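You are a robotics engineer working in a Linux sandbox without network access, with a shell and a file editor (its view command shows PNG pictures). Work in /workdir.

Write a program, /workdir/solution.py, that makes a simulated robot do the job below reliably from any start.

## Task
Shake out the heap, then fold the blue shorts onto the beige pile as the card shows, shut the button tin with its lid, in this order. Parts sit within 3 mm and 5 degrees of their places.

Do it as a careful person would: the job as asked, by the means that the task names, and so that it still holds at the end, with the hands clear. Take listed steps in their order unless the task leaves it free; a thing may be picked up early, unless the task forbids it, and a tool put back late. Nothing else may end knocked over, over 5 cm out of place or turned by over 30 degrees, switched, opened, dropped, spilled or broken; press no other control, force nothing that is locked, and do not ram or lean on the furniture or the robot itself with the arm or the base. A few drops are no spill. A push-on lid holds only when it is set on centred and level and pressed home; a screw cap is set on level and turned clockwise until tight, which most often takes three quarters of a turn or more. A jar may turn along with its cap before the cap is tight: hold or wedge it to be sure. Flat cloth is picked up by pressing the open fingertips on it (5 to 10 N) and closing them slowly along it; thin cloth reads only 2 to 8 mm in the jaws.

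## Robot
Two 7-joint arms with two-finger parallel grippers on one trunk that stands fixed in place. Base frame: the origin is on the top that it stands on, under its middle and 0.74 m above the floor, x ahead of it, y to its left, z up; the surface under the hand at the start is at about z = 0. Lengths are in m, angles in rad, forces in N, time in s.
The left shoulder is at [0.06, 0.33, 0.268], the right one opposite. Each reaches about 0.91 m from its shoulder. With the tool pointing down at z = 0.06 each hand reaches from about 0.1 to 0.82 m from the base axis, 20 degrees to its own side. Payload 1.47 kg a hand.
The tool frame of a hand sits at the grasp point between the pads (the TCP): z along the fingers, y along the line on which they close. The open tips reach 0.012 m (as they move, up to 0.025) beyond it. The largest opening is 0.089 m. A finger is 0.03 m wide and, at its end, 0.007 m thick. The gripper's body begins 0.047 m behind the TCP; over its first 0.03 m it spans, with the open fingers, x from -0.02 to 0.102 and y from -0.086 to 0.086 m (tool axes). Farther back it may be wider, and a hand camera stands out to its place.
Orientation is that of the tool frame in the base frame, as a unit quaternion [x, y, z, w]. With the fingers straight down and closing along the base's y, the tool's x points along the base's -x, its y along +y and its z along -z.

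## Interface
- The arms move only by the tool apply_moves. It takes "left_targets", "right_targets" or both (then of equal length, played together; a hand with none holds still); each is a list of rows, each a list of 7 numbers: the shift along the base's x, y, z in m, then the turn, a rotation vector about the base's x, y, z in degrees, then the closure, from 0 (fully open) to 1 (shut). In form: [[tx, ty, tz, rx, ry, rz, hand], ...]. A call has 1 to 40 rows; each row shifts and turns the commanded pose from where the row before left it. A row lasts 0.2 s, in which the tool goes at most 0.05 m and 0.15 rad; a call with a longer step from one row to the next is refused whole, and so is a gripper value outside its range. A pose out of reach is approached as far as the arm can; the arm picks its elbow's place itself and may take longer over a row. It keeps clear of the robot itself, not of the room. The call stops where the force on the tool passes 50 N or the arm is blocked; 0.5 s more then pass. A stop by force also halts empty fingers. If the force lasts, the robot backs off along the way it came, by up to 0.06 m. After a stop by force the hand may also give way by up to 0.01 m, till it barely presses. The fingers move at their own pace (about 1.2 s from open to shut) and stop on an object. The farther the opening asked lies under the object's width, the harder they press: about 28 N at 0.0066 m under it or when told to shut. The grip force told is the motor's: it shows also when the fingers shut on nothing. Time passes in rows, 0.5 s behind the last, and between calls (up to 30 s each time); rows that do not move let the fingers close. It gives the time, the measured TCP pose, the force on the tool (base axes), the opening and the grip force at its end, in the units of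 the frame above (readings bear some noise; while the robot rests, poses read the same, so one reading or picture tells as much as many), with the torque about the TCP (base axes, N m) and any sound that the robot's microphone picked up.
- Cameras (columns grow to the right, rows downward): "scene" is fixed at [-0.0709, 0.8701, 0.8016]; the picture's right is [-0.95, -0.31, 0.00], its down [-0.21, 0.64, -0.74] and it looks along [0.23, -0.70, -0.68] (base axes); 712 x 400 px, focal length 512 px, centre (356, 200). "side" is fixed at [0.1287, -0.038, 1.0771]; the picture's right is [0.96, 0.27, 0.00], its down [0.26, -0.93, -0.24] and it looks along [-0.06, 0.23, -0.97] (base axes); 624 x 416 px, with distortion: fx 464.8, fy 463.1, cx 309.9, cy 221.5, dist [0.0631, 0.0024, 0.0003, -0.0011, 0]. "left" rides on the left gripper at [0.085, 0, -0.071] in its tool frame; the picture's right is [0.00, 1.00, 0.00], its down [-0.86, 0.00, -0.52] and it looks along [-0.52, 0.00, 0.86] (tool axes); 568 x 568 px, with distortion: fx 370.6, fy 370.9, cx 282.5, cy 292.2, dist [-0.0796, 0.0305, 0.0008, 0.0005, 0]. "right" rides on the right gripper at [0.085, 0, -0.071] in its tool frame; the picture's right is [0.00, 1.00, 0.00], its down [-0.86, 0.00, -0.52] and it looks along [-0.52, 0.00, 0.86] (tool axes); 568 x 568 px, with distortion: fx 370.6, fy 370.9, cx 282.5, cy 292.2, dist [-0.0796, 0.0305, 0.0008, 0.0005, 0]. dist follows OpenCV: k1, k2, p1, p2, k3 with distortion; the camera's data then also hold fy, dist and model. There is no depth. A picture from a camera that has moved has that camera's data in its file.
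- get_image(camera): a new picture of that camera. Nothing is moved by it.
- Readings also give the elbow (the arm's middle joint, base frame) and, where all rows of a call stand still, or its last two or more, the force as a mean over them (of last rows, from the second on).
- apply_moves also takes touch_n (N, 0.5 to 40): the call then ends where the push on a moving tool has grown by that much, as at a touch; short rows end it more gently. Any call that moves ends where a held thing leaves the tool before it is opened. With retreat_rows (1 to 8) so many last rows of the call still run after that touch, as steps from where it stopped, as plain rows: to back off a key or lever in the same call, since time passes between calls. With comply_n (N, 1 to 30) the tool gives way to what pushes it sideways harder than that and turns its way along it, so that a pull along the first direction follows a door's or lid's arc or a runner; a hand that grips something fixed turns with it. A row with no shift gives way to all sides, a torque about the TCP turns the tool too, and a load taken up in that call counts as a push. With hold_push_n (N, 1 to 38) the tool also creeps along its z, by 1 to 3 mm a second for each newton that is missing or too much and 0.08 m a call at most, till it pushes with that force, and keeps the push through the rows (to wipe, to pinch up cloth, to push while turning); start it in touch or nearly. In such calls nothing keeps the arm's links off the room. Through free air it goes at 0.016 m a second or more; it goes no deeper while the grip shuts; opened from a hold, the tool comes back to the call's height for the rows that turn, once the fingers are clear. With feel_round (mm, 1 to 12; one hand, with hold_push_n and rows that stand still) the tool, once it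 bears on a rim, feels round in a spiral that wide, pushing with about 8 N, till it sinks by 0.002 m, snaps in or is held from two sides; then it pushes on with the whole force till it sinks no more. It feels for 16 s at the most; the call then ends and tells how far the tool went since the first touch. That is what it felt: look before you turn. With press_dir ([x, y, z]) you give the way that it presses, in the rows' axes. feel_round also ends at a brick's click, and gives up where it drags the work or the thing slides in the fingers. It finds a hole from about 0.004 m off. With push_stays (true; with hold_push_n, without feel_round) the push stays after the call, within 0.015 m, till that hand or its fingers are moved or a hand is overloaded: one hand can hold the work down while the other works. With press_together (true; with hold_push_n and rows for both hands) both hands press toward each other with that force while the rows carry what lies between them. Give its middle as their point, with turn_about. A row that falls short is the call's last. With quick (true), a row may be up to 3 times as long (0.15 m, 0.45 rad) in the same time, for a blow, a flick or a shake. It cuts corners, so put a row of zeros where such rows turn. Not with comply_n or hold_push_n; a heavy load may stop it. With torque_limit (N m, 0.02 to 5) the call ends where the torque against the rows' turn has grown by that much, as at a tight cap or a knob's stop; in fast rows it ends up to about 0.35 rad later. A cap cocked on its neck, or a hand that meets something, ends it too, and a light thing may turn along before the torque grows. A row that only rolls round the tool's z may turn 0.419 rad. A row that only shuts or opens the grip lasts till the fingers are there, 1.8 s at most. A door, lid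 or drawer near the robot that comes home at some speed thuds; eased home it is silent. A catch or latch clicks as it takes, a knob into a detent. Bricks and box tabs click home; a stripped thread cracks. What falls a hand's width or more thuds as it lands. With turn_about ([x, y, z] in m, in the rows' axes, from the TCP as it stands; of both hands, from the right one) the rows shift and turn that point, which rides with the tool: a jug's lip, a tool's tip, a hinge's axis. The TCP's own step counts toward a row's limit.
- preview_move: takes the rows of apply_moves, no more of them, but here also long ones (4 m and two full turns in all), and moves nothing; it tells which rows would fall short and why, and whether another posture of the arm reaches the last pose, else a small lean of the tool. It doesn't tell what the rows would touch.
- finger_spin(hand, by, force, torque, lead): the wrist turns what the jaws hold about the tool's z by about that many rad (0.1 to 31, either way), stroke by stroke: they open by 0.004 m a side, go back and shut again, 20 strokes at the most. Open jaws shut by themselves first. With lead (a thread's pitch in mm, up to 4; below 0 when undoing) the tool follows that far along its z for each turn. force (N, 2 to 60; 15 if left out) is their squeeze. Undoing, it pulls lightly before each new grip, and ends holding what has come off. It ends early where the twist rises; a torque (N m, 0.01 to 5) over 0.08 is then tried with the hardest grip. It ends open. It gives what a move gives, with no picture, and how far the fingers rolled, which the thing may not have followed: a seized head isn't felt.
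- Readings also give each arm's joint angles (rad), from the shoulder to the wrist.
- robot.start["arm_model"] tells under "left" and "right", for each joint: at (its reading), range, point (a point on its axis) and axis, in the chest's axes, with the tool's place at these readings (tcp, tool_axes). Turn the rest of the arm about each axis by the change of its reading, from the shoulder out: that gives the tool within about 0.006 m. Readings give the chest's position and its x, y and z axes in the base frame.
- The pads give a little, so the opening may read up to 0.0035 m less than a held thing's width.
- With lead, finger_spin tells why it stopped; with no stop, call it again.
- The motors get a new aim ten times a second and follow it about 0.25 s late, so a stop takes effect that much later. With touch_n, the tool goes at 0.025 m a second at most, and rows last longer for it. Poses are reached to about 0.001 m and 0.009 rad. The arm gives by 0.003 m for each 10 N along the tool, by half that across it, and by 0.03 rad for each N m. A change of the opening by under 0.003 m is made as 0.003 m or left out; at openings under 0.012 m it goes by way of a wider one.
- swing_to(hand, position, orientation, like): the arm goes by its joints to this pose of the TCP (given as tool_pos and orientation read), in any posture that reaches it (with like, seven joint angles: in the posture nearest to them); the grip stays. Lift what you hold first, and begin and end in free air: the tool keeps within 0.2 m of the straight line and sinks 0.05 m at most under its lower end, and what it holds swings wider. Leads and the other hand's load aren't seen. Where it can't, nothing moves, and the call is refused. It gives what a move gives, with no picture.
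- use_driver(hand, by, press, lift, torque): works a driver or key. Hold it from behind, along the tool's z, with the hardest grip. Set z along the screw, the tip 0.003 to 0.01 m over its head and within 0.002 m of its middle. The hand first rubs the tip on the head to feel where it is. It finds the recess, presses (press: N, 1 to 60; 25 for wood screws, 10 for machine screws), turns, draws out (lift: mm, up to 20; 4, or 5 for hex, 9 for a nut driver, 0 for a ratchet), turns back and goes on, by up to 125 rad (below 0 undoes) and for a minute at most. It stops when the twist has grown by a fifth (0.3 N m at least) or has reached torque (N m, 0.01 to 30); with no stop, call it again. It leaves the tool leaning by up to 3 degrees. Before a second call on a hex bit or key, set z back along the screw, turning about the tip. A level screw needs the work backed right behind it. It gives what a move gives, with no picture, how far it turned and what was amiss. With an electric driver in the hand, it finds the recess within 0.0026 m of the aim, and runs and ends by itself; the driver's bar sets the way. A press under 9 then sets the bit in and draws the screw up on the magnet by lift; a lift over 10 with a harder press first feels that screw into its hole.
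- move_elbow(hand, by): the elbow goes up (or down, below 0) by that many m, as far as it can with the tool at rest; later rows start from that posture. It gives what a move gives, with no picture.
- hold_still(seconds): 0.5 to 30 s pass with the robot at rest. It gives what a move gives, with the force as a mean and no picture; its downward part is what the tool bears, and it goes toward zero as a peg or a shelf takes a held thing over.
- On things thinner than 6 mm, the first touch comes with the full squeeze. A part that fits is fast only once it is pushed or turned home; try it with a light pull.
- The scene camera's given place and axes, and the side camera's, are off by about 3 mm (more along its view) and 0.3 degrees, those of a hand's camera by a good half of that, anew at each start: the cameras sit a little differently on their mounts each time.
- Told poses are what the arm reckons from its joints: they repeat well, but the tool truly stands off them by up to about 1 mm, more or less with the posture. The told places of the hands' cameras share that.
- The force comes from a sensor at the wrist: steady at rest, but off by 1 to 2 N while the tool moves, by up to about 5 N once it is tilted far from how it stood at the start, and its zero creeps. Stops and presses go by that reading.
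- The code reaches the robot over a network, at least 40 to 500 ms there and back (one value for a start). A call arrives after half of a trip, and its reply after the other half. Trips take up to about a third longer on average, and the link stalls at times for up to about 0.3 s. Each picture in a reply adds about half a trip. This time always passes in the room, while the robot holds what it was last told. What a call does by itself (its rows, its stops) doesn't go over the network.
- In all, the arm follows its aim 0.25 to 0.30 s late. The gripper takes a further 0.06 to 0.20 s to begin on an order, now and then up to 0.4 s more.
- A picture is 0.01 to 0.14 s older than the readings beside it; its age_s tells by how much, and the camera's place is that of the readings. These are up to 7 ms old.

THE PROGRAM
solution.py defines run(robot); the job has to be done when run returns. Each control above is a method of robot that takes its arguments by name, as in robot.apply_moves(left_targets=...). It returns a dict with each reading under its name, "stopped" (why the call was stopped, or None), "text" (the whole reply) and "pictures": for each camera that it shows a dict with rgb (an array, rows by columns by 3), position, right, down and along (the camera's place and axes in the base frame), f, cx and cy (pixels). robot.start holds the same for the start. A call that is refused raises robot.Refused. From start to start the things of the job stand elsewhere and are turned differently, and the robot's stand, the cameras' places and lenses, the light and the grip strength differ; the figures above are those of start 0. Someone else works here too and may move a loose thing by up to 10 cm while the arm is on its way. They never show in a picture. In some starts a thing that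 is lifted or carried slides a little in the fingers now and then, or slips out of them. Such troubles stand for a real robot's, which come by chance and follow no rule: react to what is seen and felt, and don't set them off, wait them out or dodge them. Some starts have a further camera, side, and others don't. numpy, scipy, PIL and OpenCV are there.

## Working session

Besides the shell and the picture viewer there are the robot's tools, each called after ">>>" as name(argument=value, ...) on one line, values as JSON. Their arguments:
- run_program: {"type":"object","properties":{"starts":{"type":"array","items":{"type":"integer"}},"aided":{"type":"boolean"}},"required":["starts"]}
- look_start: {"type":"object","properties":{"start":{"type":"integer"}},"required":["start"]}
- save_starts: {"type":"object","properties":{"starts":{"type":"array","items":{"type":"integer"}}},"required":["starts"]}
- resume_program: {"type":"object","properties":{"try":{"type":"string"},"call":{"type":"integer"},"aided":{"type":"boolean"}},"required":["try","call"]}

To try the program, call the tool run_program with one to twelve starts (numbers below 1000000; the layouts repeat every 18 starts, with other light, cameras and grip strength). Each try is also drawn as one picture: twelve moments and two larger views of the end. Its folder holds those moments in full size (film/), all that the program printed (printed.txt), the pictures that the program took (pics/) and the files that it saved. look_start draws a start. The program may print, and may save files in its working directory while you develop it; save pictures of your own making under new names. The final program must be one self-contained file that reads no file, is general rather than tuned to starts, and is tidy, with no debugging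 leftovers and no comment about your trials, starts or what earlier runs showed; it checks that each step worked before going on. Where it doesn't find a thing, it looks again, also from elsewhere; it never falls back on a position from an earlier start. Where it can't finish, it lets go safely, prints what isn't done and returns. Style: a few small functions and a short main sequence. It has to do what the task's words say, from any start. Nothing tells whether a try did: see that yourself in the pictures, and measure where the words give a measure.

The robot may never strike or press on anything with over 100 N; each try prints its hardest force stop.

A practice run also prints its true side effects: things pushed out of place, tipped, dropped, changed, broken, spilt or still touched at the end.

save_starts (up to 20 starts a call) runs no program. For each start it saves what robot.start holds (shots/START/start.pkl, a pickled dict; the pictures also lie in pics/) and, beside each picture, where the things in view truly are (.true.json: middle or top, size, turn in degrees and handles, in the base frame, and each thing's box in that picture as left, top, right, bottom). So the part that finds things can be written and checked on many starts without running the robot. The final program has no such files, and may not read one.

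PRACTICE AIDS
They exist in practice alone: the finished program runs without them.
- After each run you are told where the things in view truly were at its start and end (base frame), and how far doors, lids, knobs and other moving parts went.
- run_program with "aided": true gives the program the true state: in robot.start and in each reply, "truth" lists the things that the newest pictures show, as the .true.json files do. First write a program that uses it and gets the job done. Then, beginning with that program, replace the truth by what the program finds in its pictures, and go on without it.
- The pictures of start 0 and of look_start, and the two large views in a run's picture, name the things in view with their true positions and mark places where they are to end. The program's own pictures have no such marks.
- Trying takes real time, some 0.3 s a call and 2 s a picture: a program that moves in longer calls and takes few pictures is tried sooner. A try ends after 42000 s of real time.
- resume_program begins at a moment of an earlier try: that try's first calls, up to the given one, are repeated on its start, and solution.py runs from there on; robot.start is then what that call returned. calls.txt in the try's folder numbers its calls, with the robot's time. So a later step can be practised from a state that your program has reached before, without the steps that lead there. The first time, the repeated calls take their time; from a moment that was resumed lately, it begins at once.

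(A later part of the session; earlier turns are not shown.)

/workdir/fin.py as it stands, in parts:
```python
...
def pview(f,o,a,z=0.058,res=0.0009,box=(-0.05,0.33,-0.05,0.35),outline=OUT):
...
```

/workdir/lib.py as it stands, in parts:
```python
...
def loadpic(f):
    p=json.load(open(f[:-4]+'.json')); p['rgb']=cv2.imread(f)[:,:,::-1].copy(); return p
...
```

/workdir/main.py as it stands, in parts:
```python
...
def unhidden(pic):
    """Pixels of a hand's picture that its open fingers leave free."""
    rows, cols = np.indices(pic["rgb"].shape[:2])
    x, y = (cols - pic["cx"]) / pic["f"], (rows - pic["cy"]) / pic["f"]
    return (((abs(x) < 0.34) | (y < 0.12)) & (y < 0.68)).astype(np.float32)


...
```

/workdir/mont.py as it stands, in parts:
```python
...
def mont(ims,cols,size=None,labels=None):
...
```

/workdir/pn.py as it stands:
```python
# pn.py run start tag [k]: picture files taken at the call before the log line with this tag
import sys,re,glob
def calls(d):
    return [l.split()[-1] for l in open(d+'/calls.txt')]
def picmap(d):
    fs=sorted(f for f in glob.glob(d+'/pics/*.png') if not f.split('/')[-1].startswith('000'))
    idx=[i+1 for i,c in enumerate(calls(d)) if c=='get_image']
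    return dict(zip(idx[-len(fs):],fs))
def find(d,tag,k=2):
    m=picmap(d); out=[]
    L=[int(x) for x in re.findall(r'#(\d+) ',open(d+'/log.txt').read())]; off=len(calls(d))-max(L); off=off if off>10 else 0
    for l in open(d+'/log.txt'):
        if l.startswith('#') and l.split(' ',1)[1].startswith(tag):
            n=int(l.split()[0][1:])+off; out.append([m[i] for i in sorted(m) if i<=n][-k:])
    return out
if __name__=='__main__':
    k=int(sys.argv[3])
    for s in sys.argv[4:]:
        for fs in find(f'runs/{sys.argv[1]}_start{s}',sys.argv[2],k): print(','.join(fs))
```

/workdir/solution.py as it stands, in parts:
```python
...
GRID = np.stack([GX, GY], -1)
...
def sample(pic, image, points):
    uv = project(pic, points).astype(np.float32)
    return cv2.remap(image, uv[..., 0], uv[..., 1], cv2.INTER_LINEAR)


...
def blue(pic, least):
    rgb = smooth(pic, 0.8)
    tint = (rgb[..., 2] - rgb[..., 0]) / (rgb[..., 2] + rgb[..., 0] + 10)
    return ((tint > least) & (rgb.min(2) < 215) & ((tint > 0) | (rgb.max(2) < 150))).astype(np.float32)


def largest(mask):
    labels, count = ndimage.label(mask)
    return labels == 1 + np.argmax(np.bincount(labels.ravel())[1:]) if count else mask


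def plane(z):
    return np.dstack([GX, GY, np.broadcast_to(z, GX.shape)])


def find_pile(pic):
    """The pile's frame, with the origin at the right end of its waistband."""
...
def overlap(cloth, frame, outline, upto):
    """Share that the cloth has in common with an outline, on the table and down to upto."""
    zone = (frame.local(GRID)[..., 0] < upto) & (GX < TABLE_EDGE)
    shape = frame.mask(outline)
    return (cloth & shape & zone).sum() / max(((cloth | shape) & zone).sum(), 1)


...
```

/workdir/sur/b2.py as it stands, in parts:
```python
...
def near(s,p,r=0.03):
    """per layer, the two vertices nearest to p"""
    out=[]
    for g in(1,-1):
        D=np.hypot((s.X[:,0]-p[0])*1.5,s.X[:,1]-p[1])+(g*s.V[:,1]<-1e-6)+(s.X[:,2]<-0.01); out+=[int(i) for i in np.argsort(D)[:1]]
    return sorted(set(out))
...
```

```bash
cd /workdir && ls runs/038_start100 runs/038_start100/pics | head -80; cat fin.py; cat mont.py; cat lib.py
```

```text
runs/038_start100:
calls.txt
film
film.png
pics
printed.txt
solution.py

runs/038_start100/pics:
000_left.json
000_left.png
000_right.json
000_right.png
000_scene.json
000_scene.png
000_side.json
000_side.png
005_right.json
005_right.png
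011_left.json
011_left.png
012_right.json
012_right.png
021_left.json
021_left.png
023_left.json
023_left.png
025_left.json
025_left.png
028_left.json
028_left.png
029_left.json
029_left.png
031_left.json
031_left.png
033_left.json
033_left.png
041_right.json
041_right.png
043_right.json
043_right.png
045_right.json
045_right.png
048_right.json
048_right.png
050_right.json
050_right.png
051_right.json
051_right.png
053_right.json
053_right.png
056_right.json
056_right.png
067_left.json
067_left.png
083_left.json
083_left.png
084_right.json
084_right.png
096_right.json
096_right.png
099_left.json
099_left.png
100_right.json
100_right.png
105_left.json
105_left.png
114_right.json
114_right.png
153_right.json
153_right.png
161_left.json
161_left.png
163_left.json
163_left.png
165_left.json
165_left.png
168_left.json
168_left.png
170_left.json
# fin.py RUN starts : final overhead views in the pile's frame, with the pile outline
import sys,re,numpy as np,cv2
from lib import *
from pn import find
OUT=np.array([[0,0],[0,0.19],[0.04,0.19],[0.075,0.205],[0.075,0.30],[0.24,0.29],[0.27,0.278],[0.27,0]])
def pview(f,o,a,z=0.058,res=0.0009,box=(-0.05,0.33,-0.05,0.35),outline=OUT):
    p=loadpic(f); a=np.radians(a); A=np.array([[np.cos(a),np.sin(a)],[-np.sin(a),np.cos(a)]])
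    U,V=np.meshgrid(np.arange(box[1],box[0],-res),np.arange(box[3],box[2],-res),indexing='ij')
    XY=o+np.stack([U,V],-1)@A
    uv=proj(p,np.dstack([XY,np.full(U.shape,z)])).astype(np.float32)
    im=cv2.remap(p['rgb'],uv[...,0],uv[...,1],cv2.INTER_CUBIC).astype(np.float32)
    m=im[...,2]>im[...,0]
    if m.any(): im*=115/np.median(im[m])
    g=np.log(np.maximum(im.mean(2),0)+5); d=cv2.GaussianBlur(g,(0,0),0.0007/res)-cv2.GaussianBlur(g,(0,0),0.005/res)
    im=im*np.exp(np.clip(d,-0.15,0.15)*2*m)[...,None]
    im=np.ascontiguousarray(np.clip(im,0,255).astype(np.uint8)[...,::-1])
    cv2.polylines(im,[np.stack([(box[3]-outline[:,1])/res,(box[1]-outline[:,0])/res],1).astype(np.int32)],True,(0,255,255),1)
    return im
if __name__=='__main__':
    ims=[];lab=[]
    for s in sys.argv[2:]:
        d=f'runs/{sys.argv[1]}_start{s}'
        L=[l for l in open(d+'/log.txt') if re.match(r'#\d+ done pile',l)]
        for l,fs in list(zip(L,find(d,'done',3)))[-1:]:
            m=re.search(r'pile (\[.*?\]) (\S+)',l)
            ims.append(pview(fs[0],np.array(eval(m[1])),float(m[2]))); lab.append(s)
    cv2.imwrite('v/a.png',mont(ims,4,None,lab))
import sys,pickle,numpy as np,cv2
def mont(ims,cols,size=None,labels=None):
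    out=[]
    for i,im in enumerate(ims):
        if size: 
            s=min(size[0]/im.shape[1],size[1]/im.shape[0])
            r=cv2.resize(im,None,fx=s,fy=s,interpolation=cv2.INTER_AREA if s<1 else cv2.INTER_CUBIC)
            t=np.zeros((size[1],size[0],3),np.uint8); t[:r.shape[0],:r.shape[1]]=r[:size[1],:size[0]]; im=t
        im=np.ascontiguousarray(im)
        if labels: cv2.putText(im,str(labels[i]),(4,16),0,0.55,(255,255,255),2)
        out.append(im)
    while len(out)%cols: out.append(np.zeros_like(out[0]))
    return np.vstack([np.hstack(out[i:i+cols]) for i in range(0,len(out),cols)])
if __name__=='__main__':
    # mont.py out cols w h files...
    o,c,w,h=sys.argv[1],int(sys.argv[2]),int(sys.argv[3]),int(sys.argv[4])
    fs=sys.argv[5:]
    cv2.imwrite(o,mont([cv2.imread(f) for f in fs],c,(w,h),['/'.join(f.split('/')[-3:])[-30:] for f in fs]))
import pickle,json,glob,numpy as np,cv2
from mont import mont
def proj(p,P):
    P=np.asarray(P,float); d=P-np.asarray(p['position'])
    x=d@np.asarray(p['right']);y=d@np.asarray(p['down']);z=d@np.asarray(p['along'])
    z=np.where(z<1e-3,1e-3,z)
    x=x/z;y=y/z
    if 'dist' in p:
        k1,k2,p1,p2,k3=p['dist']; r=np.minimum(x*x+y*y,4); s=1+k1*r+k2*r*r+k3*r**3
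        x,y=x*s+2*p1*x*y+p2*(r+2*x*x), y*s+p1*(r+2*y*y)+2*p2*x*y
    return np.stack([p['cx']+p['f']*x,p['cy']+p.get('fy',p['f'])*y],-1)
def ortho(p,x0,x1,y0,y1,res=0.001,z=0.0):
    # picture: up = +x, left = +y
    xs=np.arange(x1,x0,-res); ys=np.arange(y1,y0,-res)
    X,Y=np.meshgrid(xs,ys,indexing='ij')
    uv=proj(p,np.stack([X,Y,np.full_like(X,z)],-1)).astype(np.float32)
    return cv2.remap(p['rgb'],uv[...,0],uv[...,1],cv2.INTER_CUBIC)
def loadpic(f):
    p=json.load(open(f[:-4]+'.json')); p['rgb']=cv2.imread(f)[:,:,::-1].copy(); return p
def starts(n=18): return [pickle.load(open(f'shots/{i}/start.pkl','rb')) for i in range(n)]
```

View /workdir/runs/038_start100/film.png

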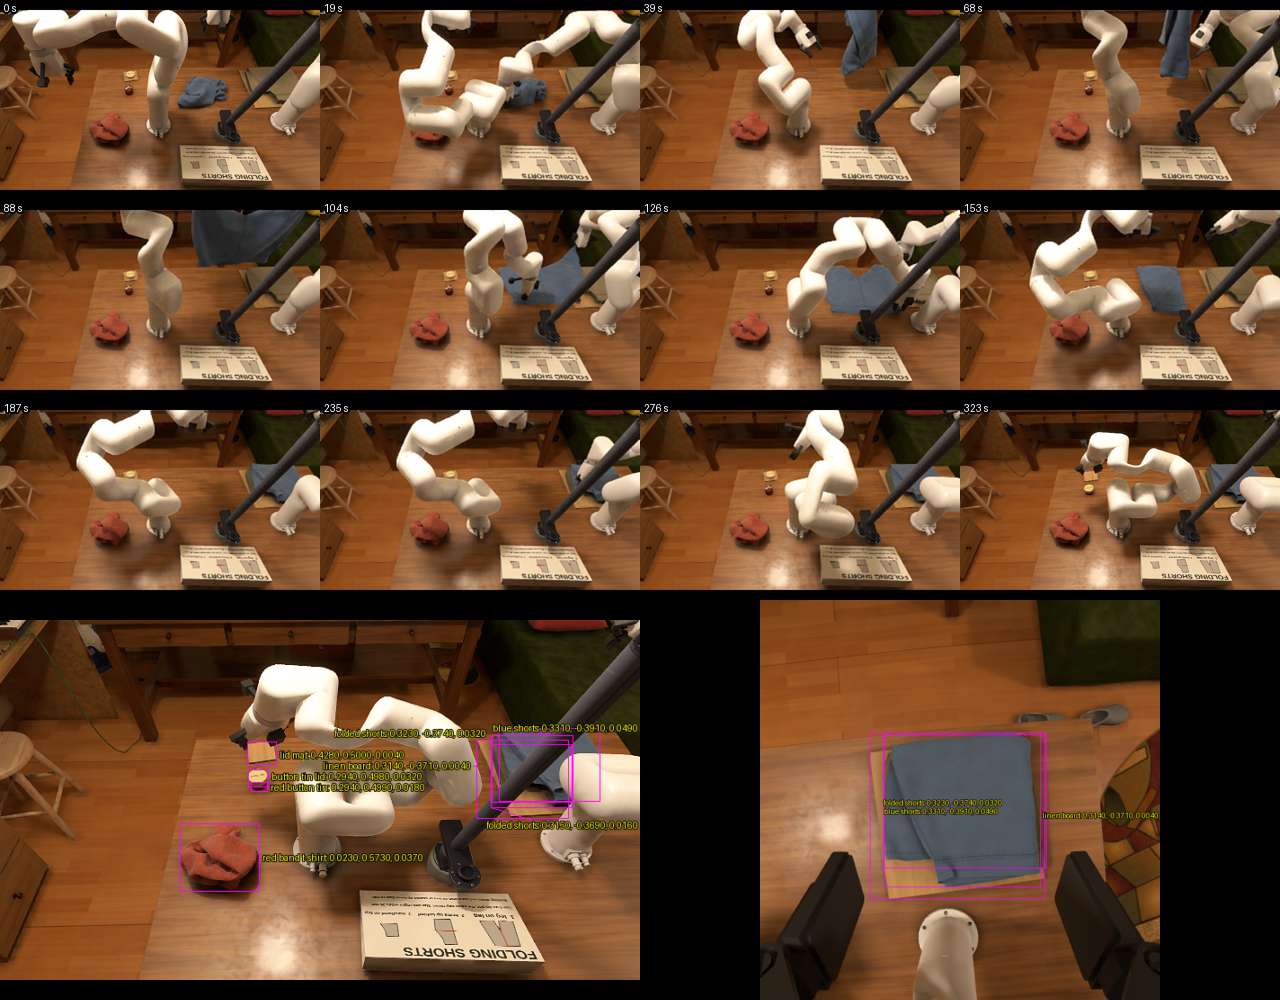

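```bash
cd /workdir && cat > ju.py <<'E'
# ju.py RUN starts : end states of plain runs in the pile's frame
import sys,glob,re,numpy as np,cv2
from scipy import ndimage
from lib import *
from fin import pview
import importlib.util
def load(d):
    sp=importlib.util.spec_from_file_location('s',d+'/solution.py'); m=importlib.util.module_from_spec(sp); sp.loader.exec_module(m); return m
def lp(f):
    p=loadpic(f)
    for k in ('position','right','down','along'): p[k]=np.array(p[k])
    return p
def pile_pics(d):
    out=[]
    for f in sorted(glob.glob(d+'/pics/*_right.png')):
        p=json.load(open(f[:-4]+'.json'))
        if p['along'][2]<-0.99 and abs(p['position'][2]-0.465)<0.01 and abs(p['position'][1]+0.36)<0.02: out.append(f)
    return out
def check_pics(d):
    out=[]
    for f in sorted(glob.glob(d+'/pics/*_right.png')):
        p=json.load(open(f[:-4]+'.json'))
        if p['along'][2]<-0.99 and abs(p['position'][2]-0.55)<0.006 and p['position'][1]<-0.2: out.append(f)
    return out
if __name__=='__main__':
  ims=[];lab=[]
  for s in sys.argv[2:]:
    d=f'runs/{sys.argv[1]}_start{s}'; S=load(d)
    P=[(f,S.find_pile(lp(f))) for f in pile_pics(d)]
    print(s,[(f[-13:-10],None if p is None else (np.round(p.origin,3).tolist(),p.angle)) for f,p in P])
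    C=check_pics(d)
    for f in C:
        pile=[p for g,p in P if g<f and p][-1]
        pic=lp(f)
        cloth=S.largest(ndimage.binary_opening(S.sample(pic,S.blue(pic,-0.05),S.plane(S.PILE_TOP+0.01))>0.5,iterations=2))
        local=pile.local(S.GRID[cloth]); off=np.array([local.min(0),local.max(0)])-S.PILE_BOX
        print('   ',f[-13:-10],'off',np.round(off*1000).ravel(),'size',np.round((off[1]-off[0])*1000),'fit %.3f'%S.overlap(cloth,pile,S.FOLDED,1))
    ims.append(pview(f,pile.origin,pile.angle,z=0.05)); lab.append(s)
  cv2.imwrite('v/a.png',mont(ims,4,None,lab))
E
python3 ju.py 038 100 101 102 103 104 105 106 107 108 109 110 111
```

```text
100 [('005', ([0.192, -0.533], np.float64(3.0))), ('096', ([0.193, -0.535], np.float64(3.25)))]
    114 off [-6.  0.  2. -9.] size [ 8. -9.] fit 0.893
    153 off [ 2. -1.  8. -8.] size [ 6. -6.] fit 0.896
101 [('005', ([0.197, -0.49], np.float64(8.5))), ('118', ([0.196, -0.49], np.float64(8.25)))]
    135 off [-10.   5.  -8.  14.] size [1. 9.] fit 0.888
    178 off [-6.  0. -3. 17.] size [ 3. 16.] fit 0.905
102 [('005', ([0.151, -0.454], np.float64(-7.0))), ('101', ([0.15, -0.455], np.float64(-7.25)))]
    119 off [ 4.  3. -2. 14.] size [-5. 11.] fit 0.902
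    162 off [12.  2.  6. 13.] size [-6. 11.] fit 0.885
103 [('005', ([0.173, -0.417], np.float64(-2.5))), ('106', ([0.174, -0.417], np.float64(-2.25)))]
    124 off [-5. -3. -4.  3.] size [1. 6.] fit 0.892
    163 off [-0.  3.  3.  3.] size [ 3. -0.] fit 0.907
104 [('005', ([0.161, -0.456], np.float64(-6.0))), ('102', ([0.161, -0.457], np.float64(-6.0)))]
    119 off [-2.  4. -3. 15.] size [-0. 11.] fit 0.901
    159 off [ 2.  4.  3. 15.] size [ 1. 11.] fit 0.895
105 [('005', ([0.187, -0.512], np.float64(-1.75))), ('097', ([0.187, -0.511], np.float64(-2.0))), ('240', ([0.187, -0.512], np.float64(-2.0)))]
    115 off [-20.   5.   5.  -3.] size [25. -8.] fit 0.864
    255 off [-10.  -4.  -3.   3.] size [8. 7.] fit 0.917
    292 off [-3. -3.  3.  3.] size [6. 6.] fit 0.943
106 [('005', ([0.201, -0.451], np.float64(7.75))), ('134', ([0.2, -0.451], np.float64(7.5))), ('238', ([0.201, -0.452], np.float64(7.5)))]
    151 off [-2. 15. -8. 27.] size [-6. 12.] fit 0.783
    254 off [ 5. -0. -5. -5.] size [-9. -5.] fit 0.918
    294 off [10. -1.  2. -6.] size [-8. -5.] fit 0.925
107 [('005', ([0.196, -0.477], np.float64(-0.25))), ('104', ([0.197, -0.48], np.float64(0.5)))]
    122 off [-4. -1.  3. 15.] size [ 8. 16.] fit 0.921
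    162 off [ 2. -5. 11. 15.] size [10. 20.] fit 0.907
108 [('005', ([0.164, -0.409], np.float64(-4.0))), ('094', ([0.165, -0.41], np.float64(-3.75)))]
    111 off [-12.  -6.   1. -14.] size [13. -8.] fit 0.907
    154 off [ -8.  -5.   7. -10.] size [15. -4.] fit 0.911
109 [('005', ([0.168, -0.521], np.float64(-1.5))), ('172', ([0.168, -0.522], np.float64(-1.5))), ('275', ([0.169, -0.523], np.float64(-1.25))), ('420', ([0.173, -0.538], np.float64(-0.25)))]
    188 off [-3. 15. -7. 15.] size [-3.  1.] fit 0.814
    290 off [ 2. -7. -6. 17.] size [-8. 24.] fit 0.904
    435 off [-8. -2.  0. -5.] size [ 9. -3.] fit 0.944
    475 off [-4. -4.  5. -1.] size [9. 3.] fit 0.929
110 [('005', ([0.179, -0.486], np.float64(3.25))), ('119', ([0.177, -0.486], np.float64(3.0))), ('262', ([0.175, -0.488], np.float64(2.75)))]
    136 off [-10. -12.  -3.  21.] size [ 7. 33.] fit 0.845
    277 off [-12.  -1.  -6.  15.] size [ 6. 17.] fit 0.861
    319 off [-10.  -1.  -0.  17.] size [ 9. 19.] fit 0.877
111 [('005', ([0.191, -0.465], np.float64(0.5))), ('101', ([0.187, -0.465], np.float64(0.0)))]
    119 off [ 2.  5. -5.  3.] size [-7. -2.] fit 0.933
```

View /workdir/v/a.png

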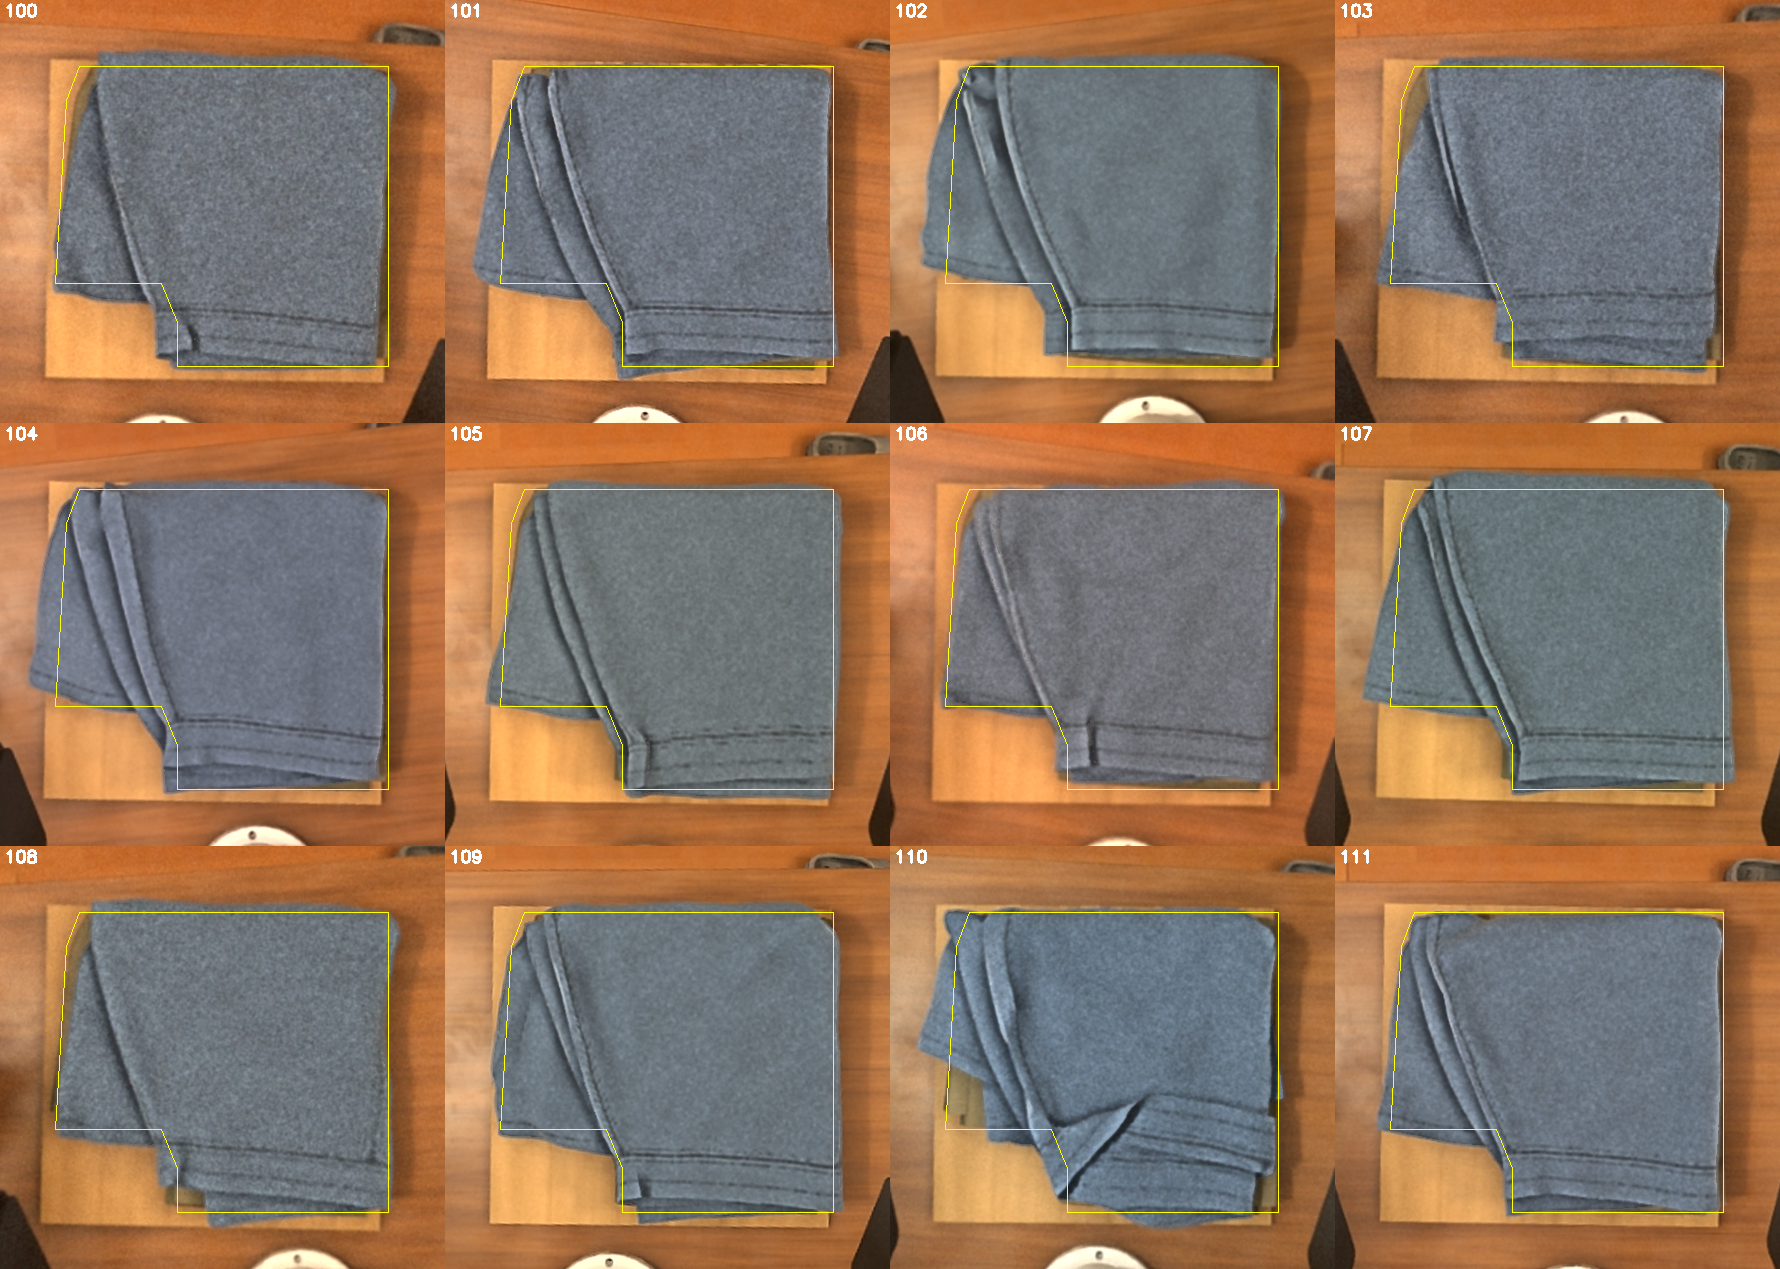

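```bash
cd /workdir && cat > ju2.py <<'E'
# ju2.py RUN starts : every pass: doubled shorts, first look at the fold
import sys,glob,json,numpy as np,cv2
from ju import *
def passes(run,s):
    d=f'runs/{run}_start{s}'; S=load(d)
    PP=pile_pics(d); C=check_pics(d); allp=sorted(glob.glob(d+'/pics/*.png'))
    for i,f in enumerate(PP[1:]):
        nxt=PP[i+2] if i+2<len(PP) else d+'/pics/999'
        pile=S.find_pile(lp(f))
        after=[g for g in allp if f<g<nxt]
        before=[g for g in allp if g<f]
        yield S,pile,before[-2:],after[:2],after[2:3],[c for c in C if f<c<nxt]
def top(S,fs,pile,box=(0.08,0.52,-0.36,0.36),res=0.0016):
    X,Y=np.meshgrid(np.arange(box[1],box[0],-res),np.arange(box[3],box[2],-res),indexing='ij')
    out=np.zeros(X.shape+(3,),np.float32); near=np.full(X.shape,9.)
    for f in fs:
        p=lp(f); P=np.dstack([X,Y,np.full(X.shape,0.005)])
        im=S.sample(p,p['rgb'],P).astype(np.float32); ok=S.sample(p,S.unhidden(p),P)>0.5
        m=(im[...,2]>im[...,0])&ok
        if m.any(): im*=115/np.median(im[m])
        far=np.hypot(X-p['position'][0],Y-p['position'][1]); b=ok&(far<near); out[b]=im[b]; near[b]=far[b]
    m=out[...,2]>out[...,0]
    g=np.log(out.mean(2)+5); dd=cv2.GaussianBlur(g,(0,0),0.7)-cv2.GaussianBlur(g,(0,0),4)
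    out*=np.exp(np.clip(dd,-0.15,0.15)*2*m)[...,None]
    return np.ascontiguousarray(np.clip(out,0,255).astype(np.uint8)[...,::-1])
if __name__=='__main__':
    ims=[];lab=[]
    for s in sys.argv[2:]:
        for k,(S,pile,op,db,hp,C) in enumerate(passes(sys.argv[1],s)):
            a=top(S,db,pile,(0.08,0.52,-0.16,0.34),0.0012)
            b=pview(C[0],pile.origin,pile.angle,z=0.05,res=0.00104) if C else np.zeros((367,385,3),np.uint8)
            h=min(a.shape[0],b.shape[0]); ims.append(np.hstack([a[:h],b[:h]])); lab.append(f'{s}.{k}')
    cv2.imwrite('v/a.png',mont(ims,2,(802,366),lab))
E
python3 ju2.py 038 105 106 109 110
```

```text
(no output)
```

View /workdir/v/a.png

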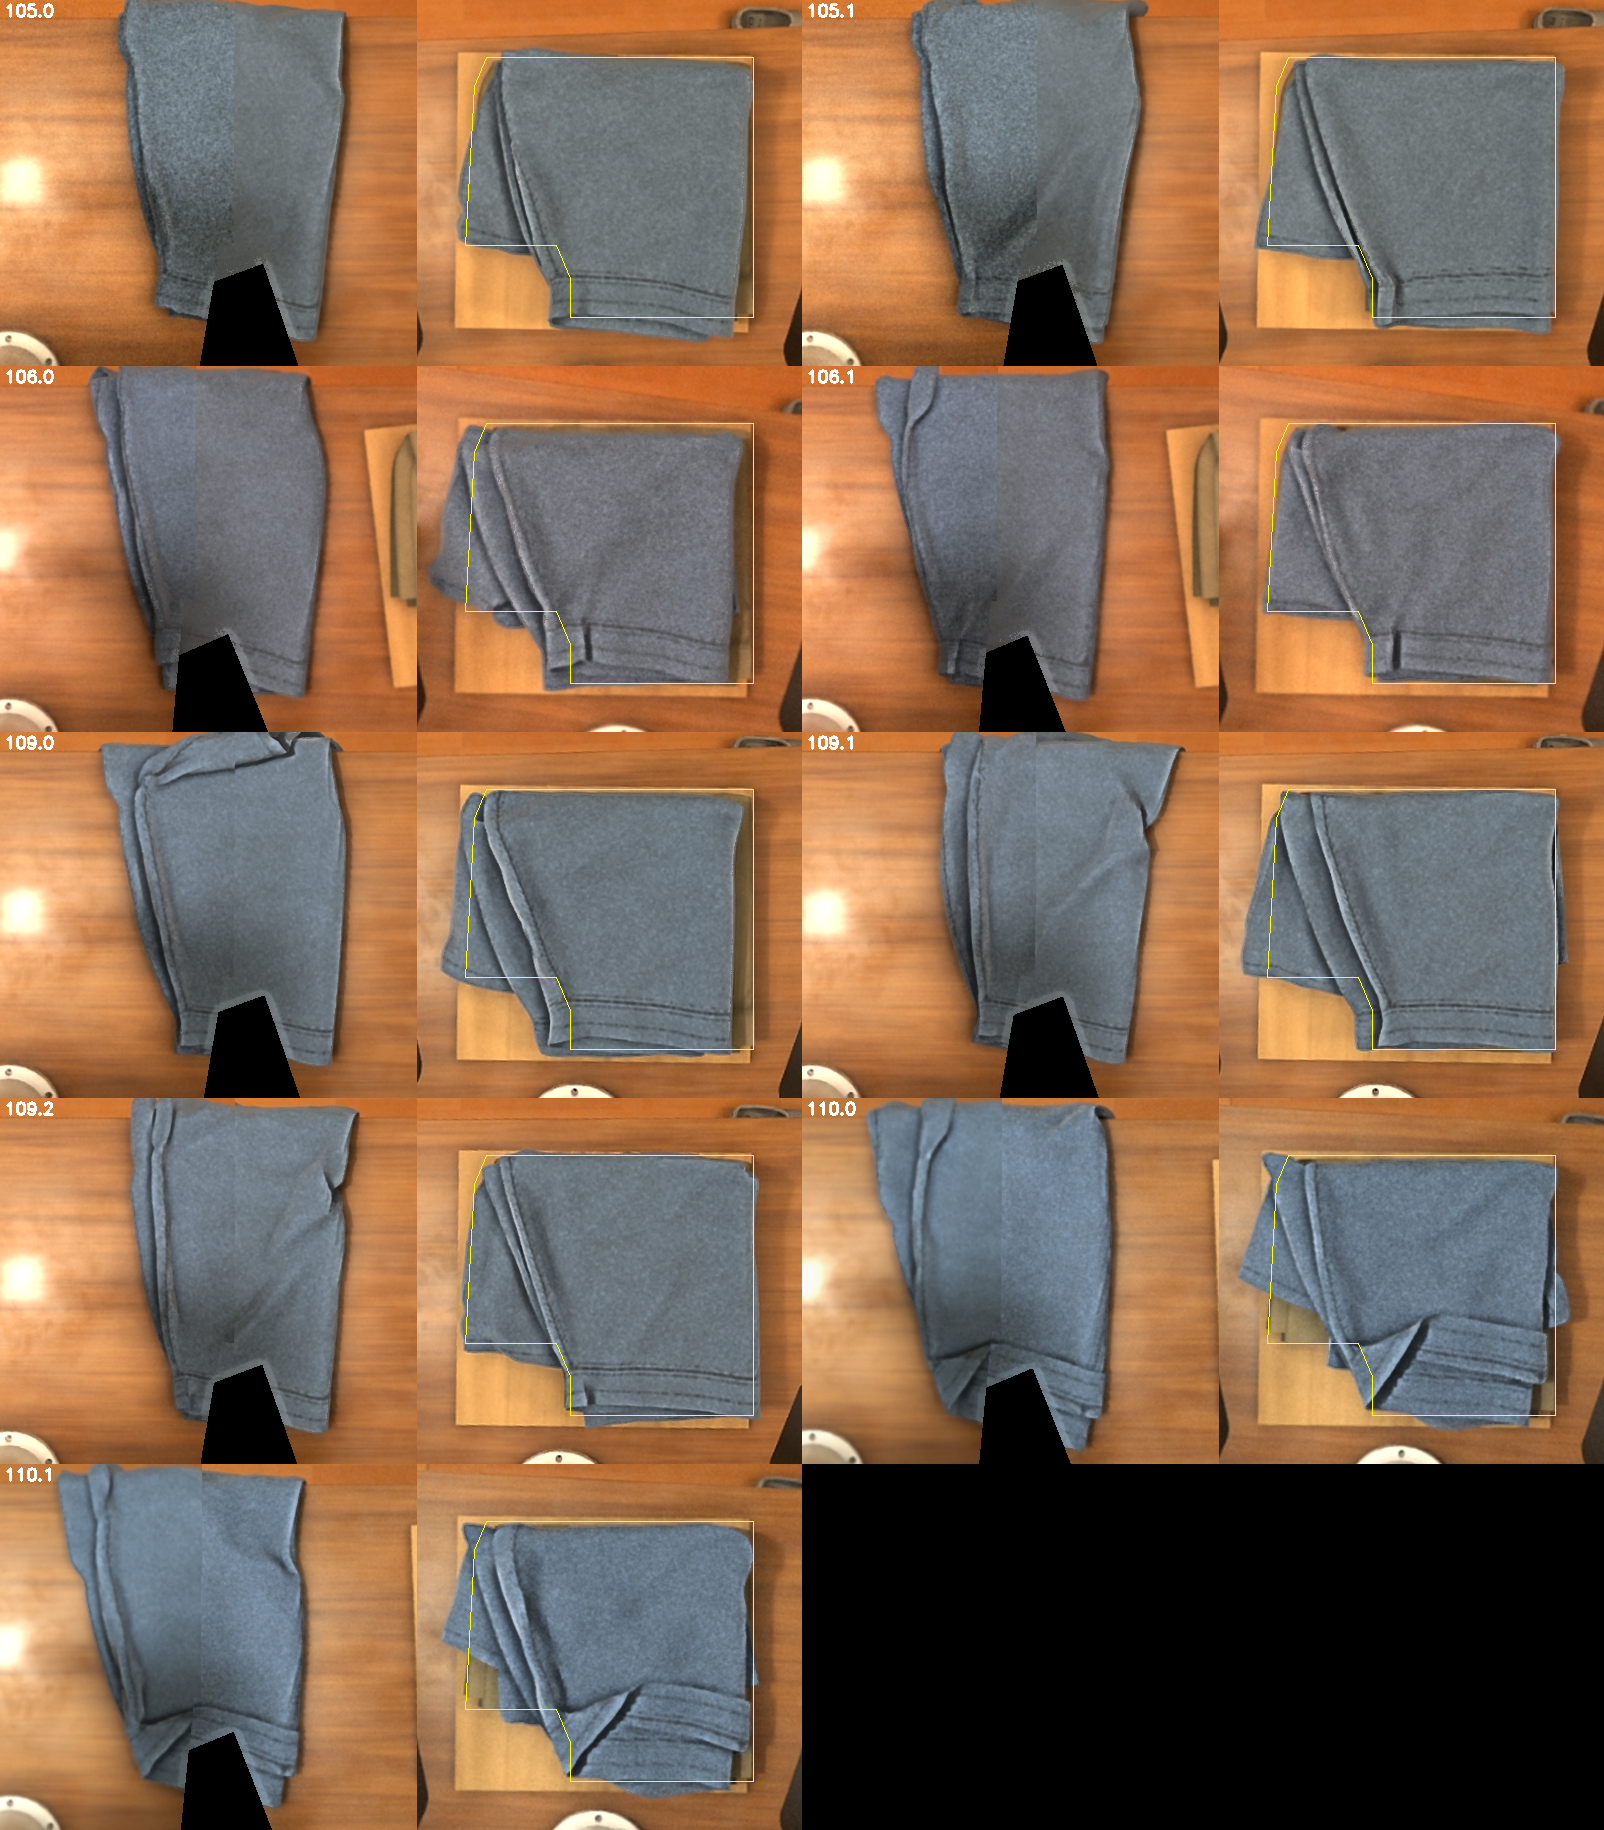

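```bash
cd /workdir && ls runs/038_start110/pics | grep png | tr '\n' ' '; python3 - <<'E'
import glob,json
for f in sorted(glob.glob('runs/038_start110/pics/*.json')):
    p=json.load(open(f)); 
    if p['along'][2]<-0.95: print(f[-14:],[round(x,2) for x in p['position']])
E
cut -c1-150 runs/038_start110/calls.txt | head -30
```

```text
000_left.png 000_right.png 000_scene.png 000_side.png 005_right.png 011_left.png 012_right.png 020_left.png 022_left.png 024_left.png 027_left.png 028_left.png 030_left.png 032_left.png 039_right.png 041_right.png 044_right.png 046_right.png 048_right.png 049_right.png 052_right.png 054_right.png 062_left.png 064_left.png 066_left.png 069_left.png 070_left.png 072_left.png 074_left.png 085_left.png 101_left.png 102_right.png 108_right.png 119_right.png 121_left.png 122_right.png 127_left.png 136_right.png 142_left.png 143_right.png 150_left.png 152_left.png 154_left.png 157_left.png 159_left.png 161_left.png 163_left.png 165_left.png 166_left.png 168_left.png 170_left.png 176_right.png 178_right.png 180_right.png 183_right.png 184_right.png 186_right.png 188_right.png 194_right.png 196_right.png 198_right.png 200_right.png 201_right.png 203_right.png 205_right.png 211_right.png 213_right.png 215_right.png 217_right.png 218_right.png 220_right.png 222_right.png 231_left.png 245_left.png 246_right.png 252_right.png 262_right.png 264_left.png 265_right.png 269_left.png 277_right.png 319_right.png 326_left.png 328_left.png 330_left.png 332_left.png 334_left.png 336_left.png 359_left.png /000_side.json [0.21, 0.3, 1.14]
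005_right.json [0.36, -0.36, 0.47]
/011_left.json [0.32, 0.2, 0.5]
012_right.json [0.32, -0.14, 0.5]
/085_left.json [0.25, -0.02, 0.56]
/101_left.json [0.32, 0.16, 0.5]
102_right.json [0.32, -0.19, 0.5]
108_right.json [0.42, -0.26, 0.32]
119_right.json [0.36, -0.36, 0.46]
/121_left.json [0.32, 0.27, 0.5]
122_right.json [0.32, -0.07, 0.5]
136_right.json [0.32, -0.33, 0.55]
/142_left.json [0.32, 0.2, 0.5]
143_right.json [0.32, -0.14, 0.5]
/231_left.json [0.25, -0.02, 0.56]
/245_left.json [0.32, 0.15, 0.5]
246_right.json [0.32, -0.19, 0.5]
252_right.json [0.42, -0.24, 0.32]
262_right.json [0.36, -0.36, 0.46]
/264_left.json [0.32, 0.27, 0.5]
265_right.json [0.32, -0.07, 0.5]
277_right.json [0.32, -0.33, 0.55]
319_right.json [0.32, -0.33, 0.55]
/326_left.json [0.29, 0.37, 0.42]
/328_left.json [0.28, 0.51, 0.25]
/330_left.json [0.29, 0.44, 0.25]
/332_left.json [0.29, 0.37, 0.42]
/334_left.json [0.42, 0.51, 0.25]
/336_left.json [0.43, 0.44, 0.25]
/359_left.json [0.27, 0.47, 0.29]
1 3.3 s swing_to
2 6.7 s swing_to
3 7.5 s apply_moves
4 7.6 s get_image
5 8.8 s apply_moves
6 9.7 s swing_to
7 11.6 s swing_to
8 12.5 s apply_moves
9 12.6 s get_image
10 12.8 s get_image
11 14.4 s apply_moves
12 16.8 s apply_moves
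13 22.8 s apply_moves
14 24.2 s apply_moves
15 29.6 s apply_moves
16 29.7 s get_image
17 30.9 s apply_moves
18 31.0 s get_image
19 32.3 s apply_moves
20 32.4 s get_image
21 36.0 s apply_moves
22 36.1 s get_image
23 36.3 s get_image
24 37.4 s apply_moves
25 37.6 s get_image
26 38.8 s apply_moves
27 38.9 s get_image
28 41.3 s apply_moves
29 44.4 s apply_moves
30 48.6 s apply_moves
```

View /workdir/runs/038_start110/film.png

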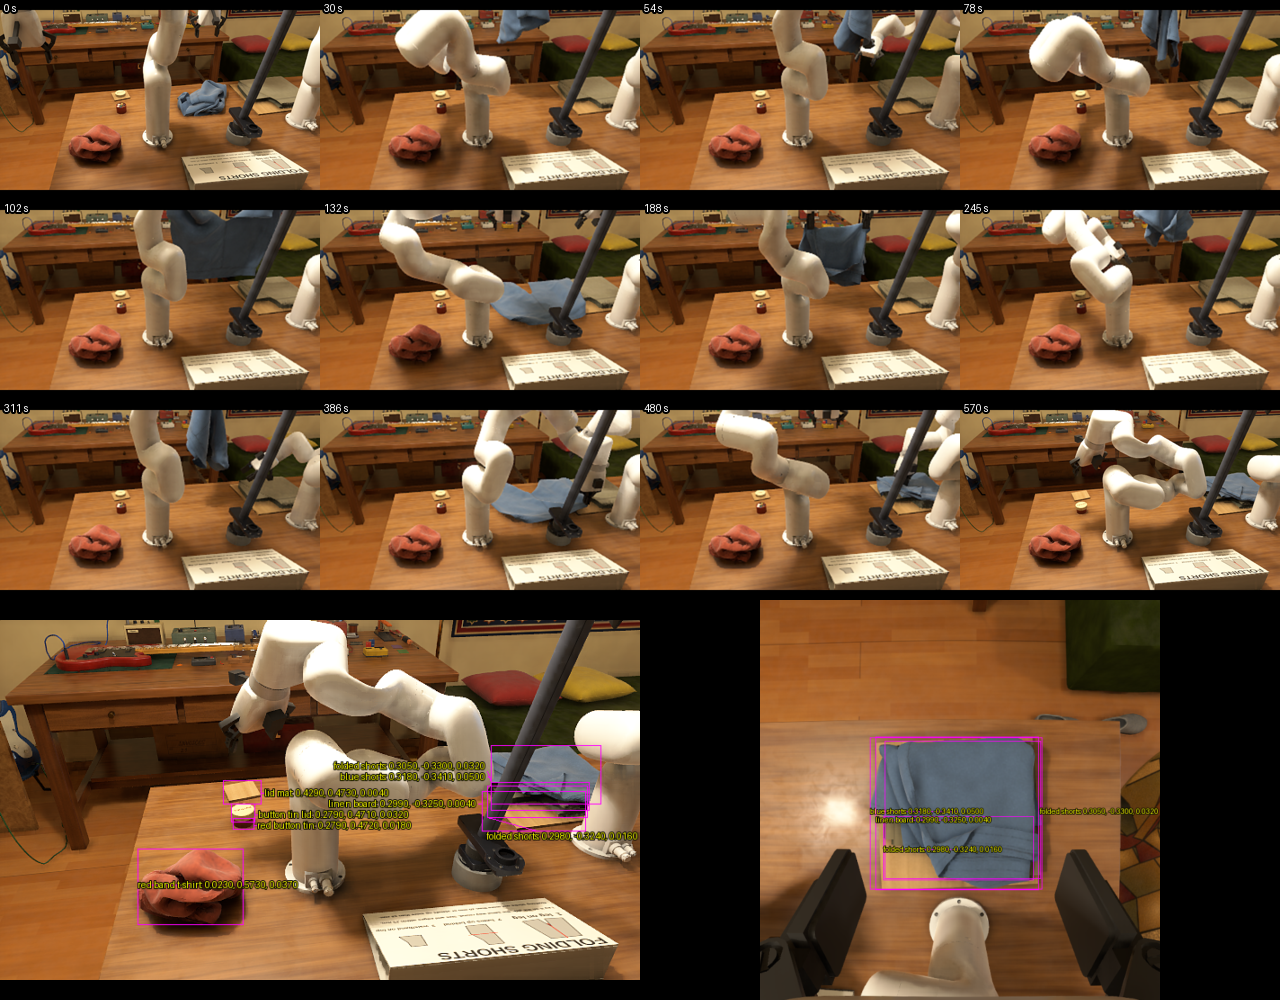

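```bash
cd /workdir && python3 - <<'E'
from ju2 import *
d='runs/038_start110'; S=load(d); P=lambda *n:[f'{d}/pics/{k}.png' for k in n]
ims=[top(S,P('011_left','012_right'),None,(0.08,0.56,-0.36,0.36),0.0012),top(S,P('085_left'),None,(0.08,0.56,-0.36,0.36),0.0012),top(S,P('101_left','102_right'),None,(0.08,0.56,-0.36,0.36),0.0012),
top(S,P('231_left'),None,(0.08,0.56,-0.36,0.36),0.0012),top(S,P('245_left','246_right'),None,(0.08,0.56,-0.36,0.36),0.0012),top(S,P('000_side'),None,(0.08,0.56,-0.36,0.36),0.0012)]
cv2.imwrite('v/a.png',mont(ims,3,None,['heap','85','101','231','245','side']))
E
```

```text
(no output)
```

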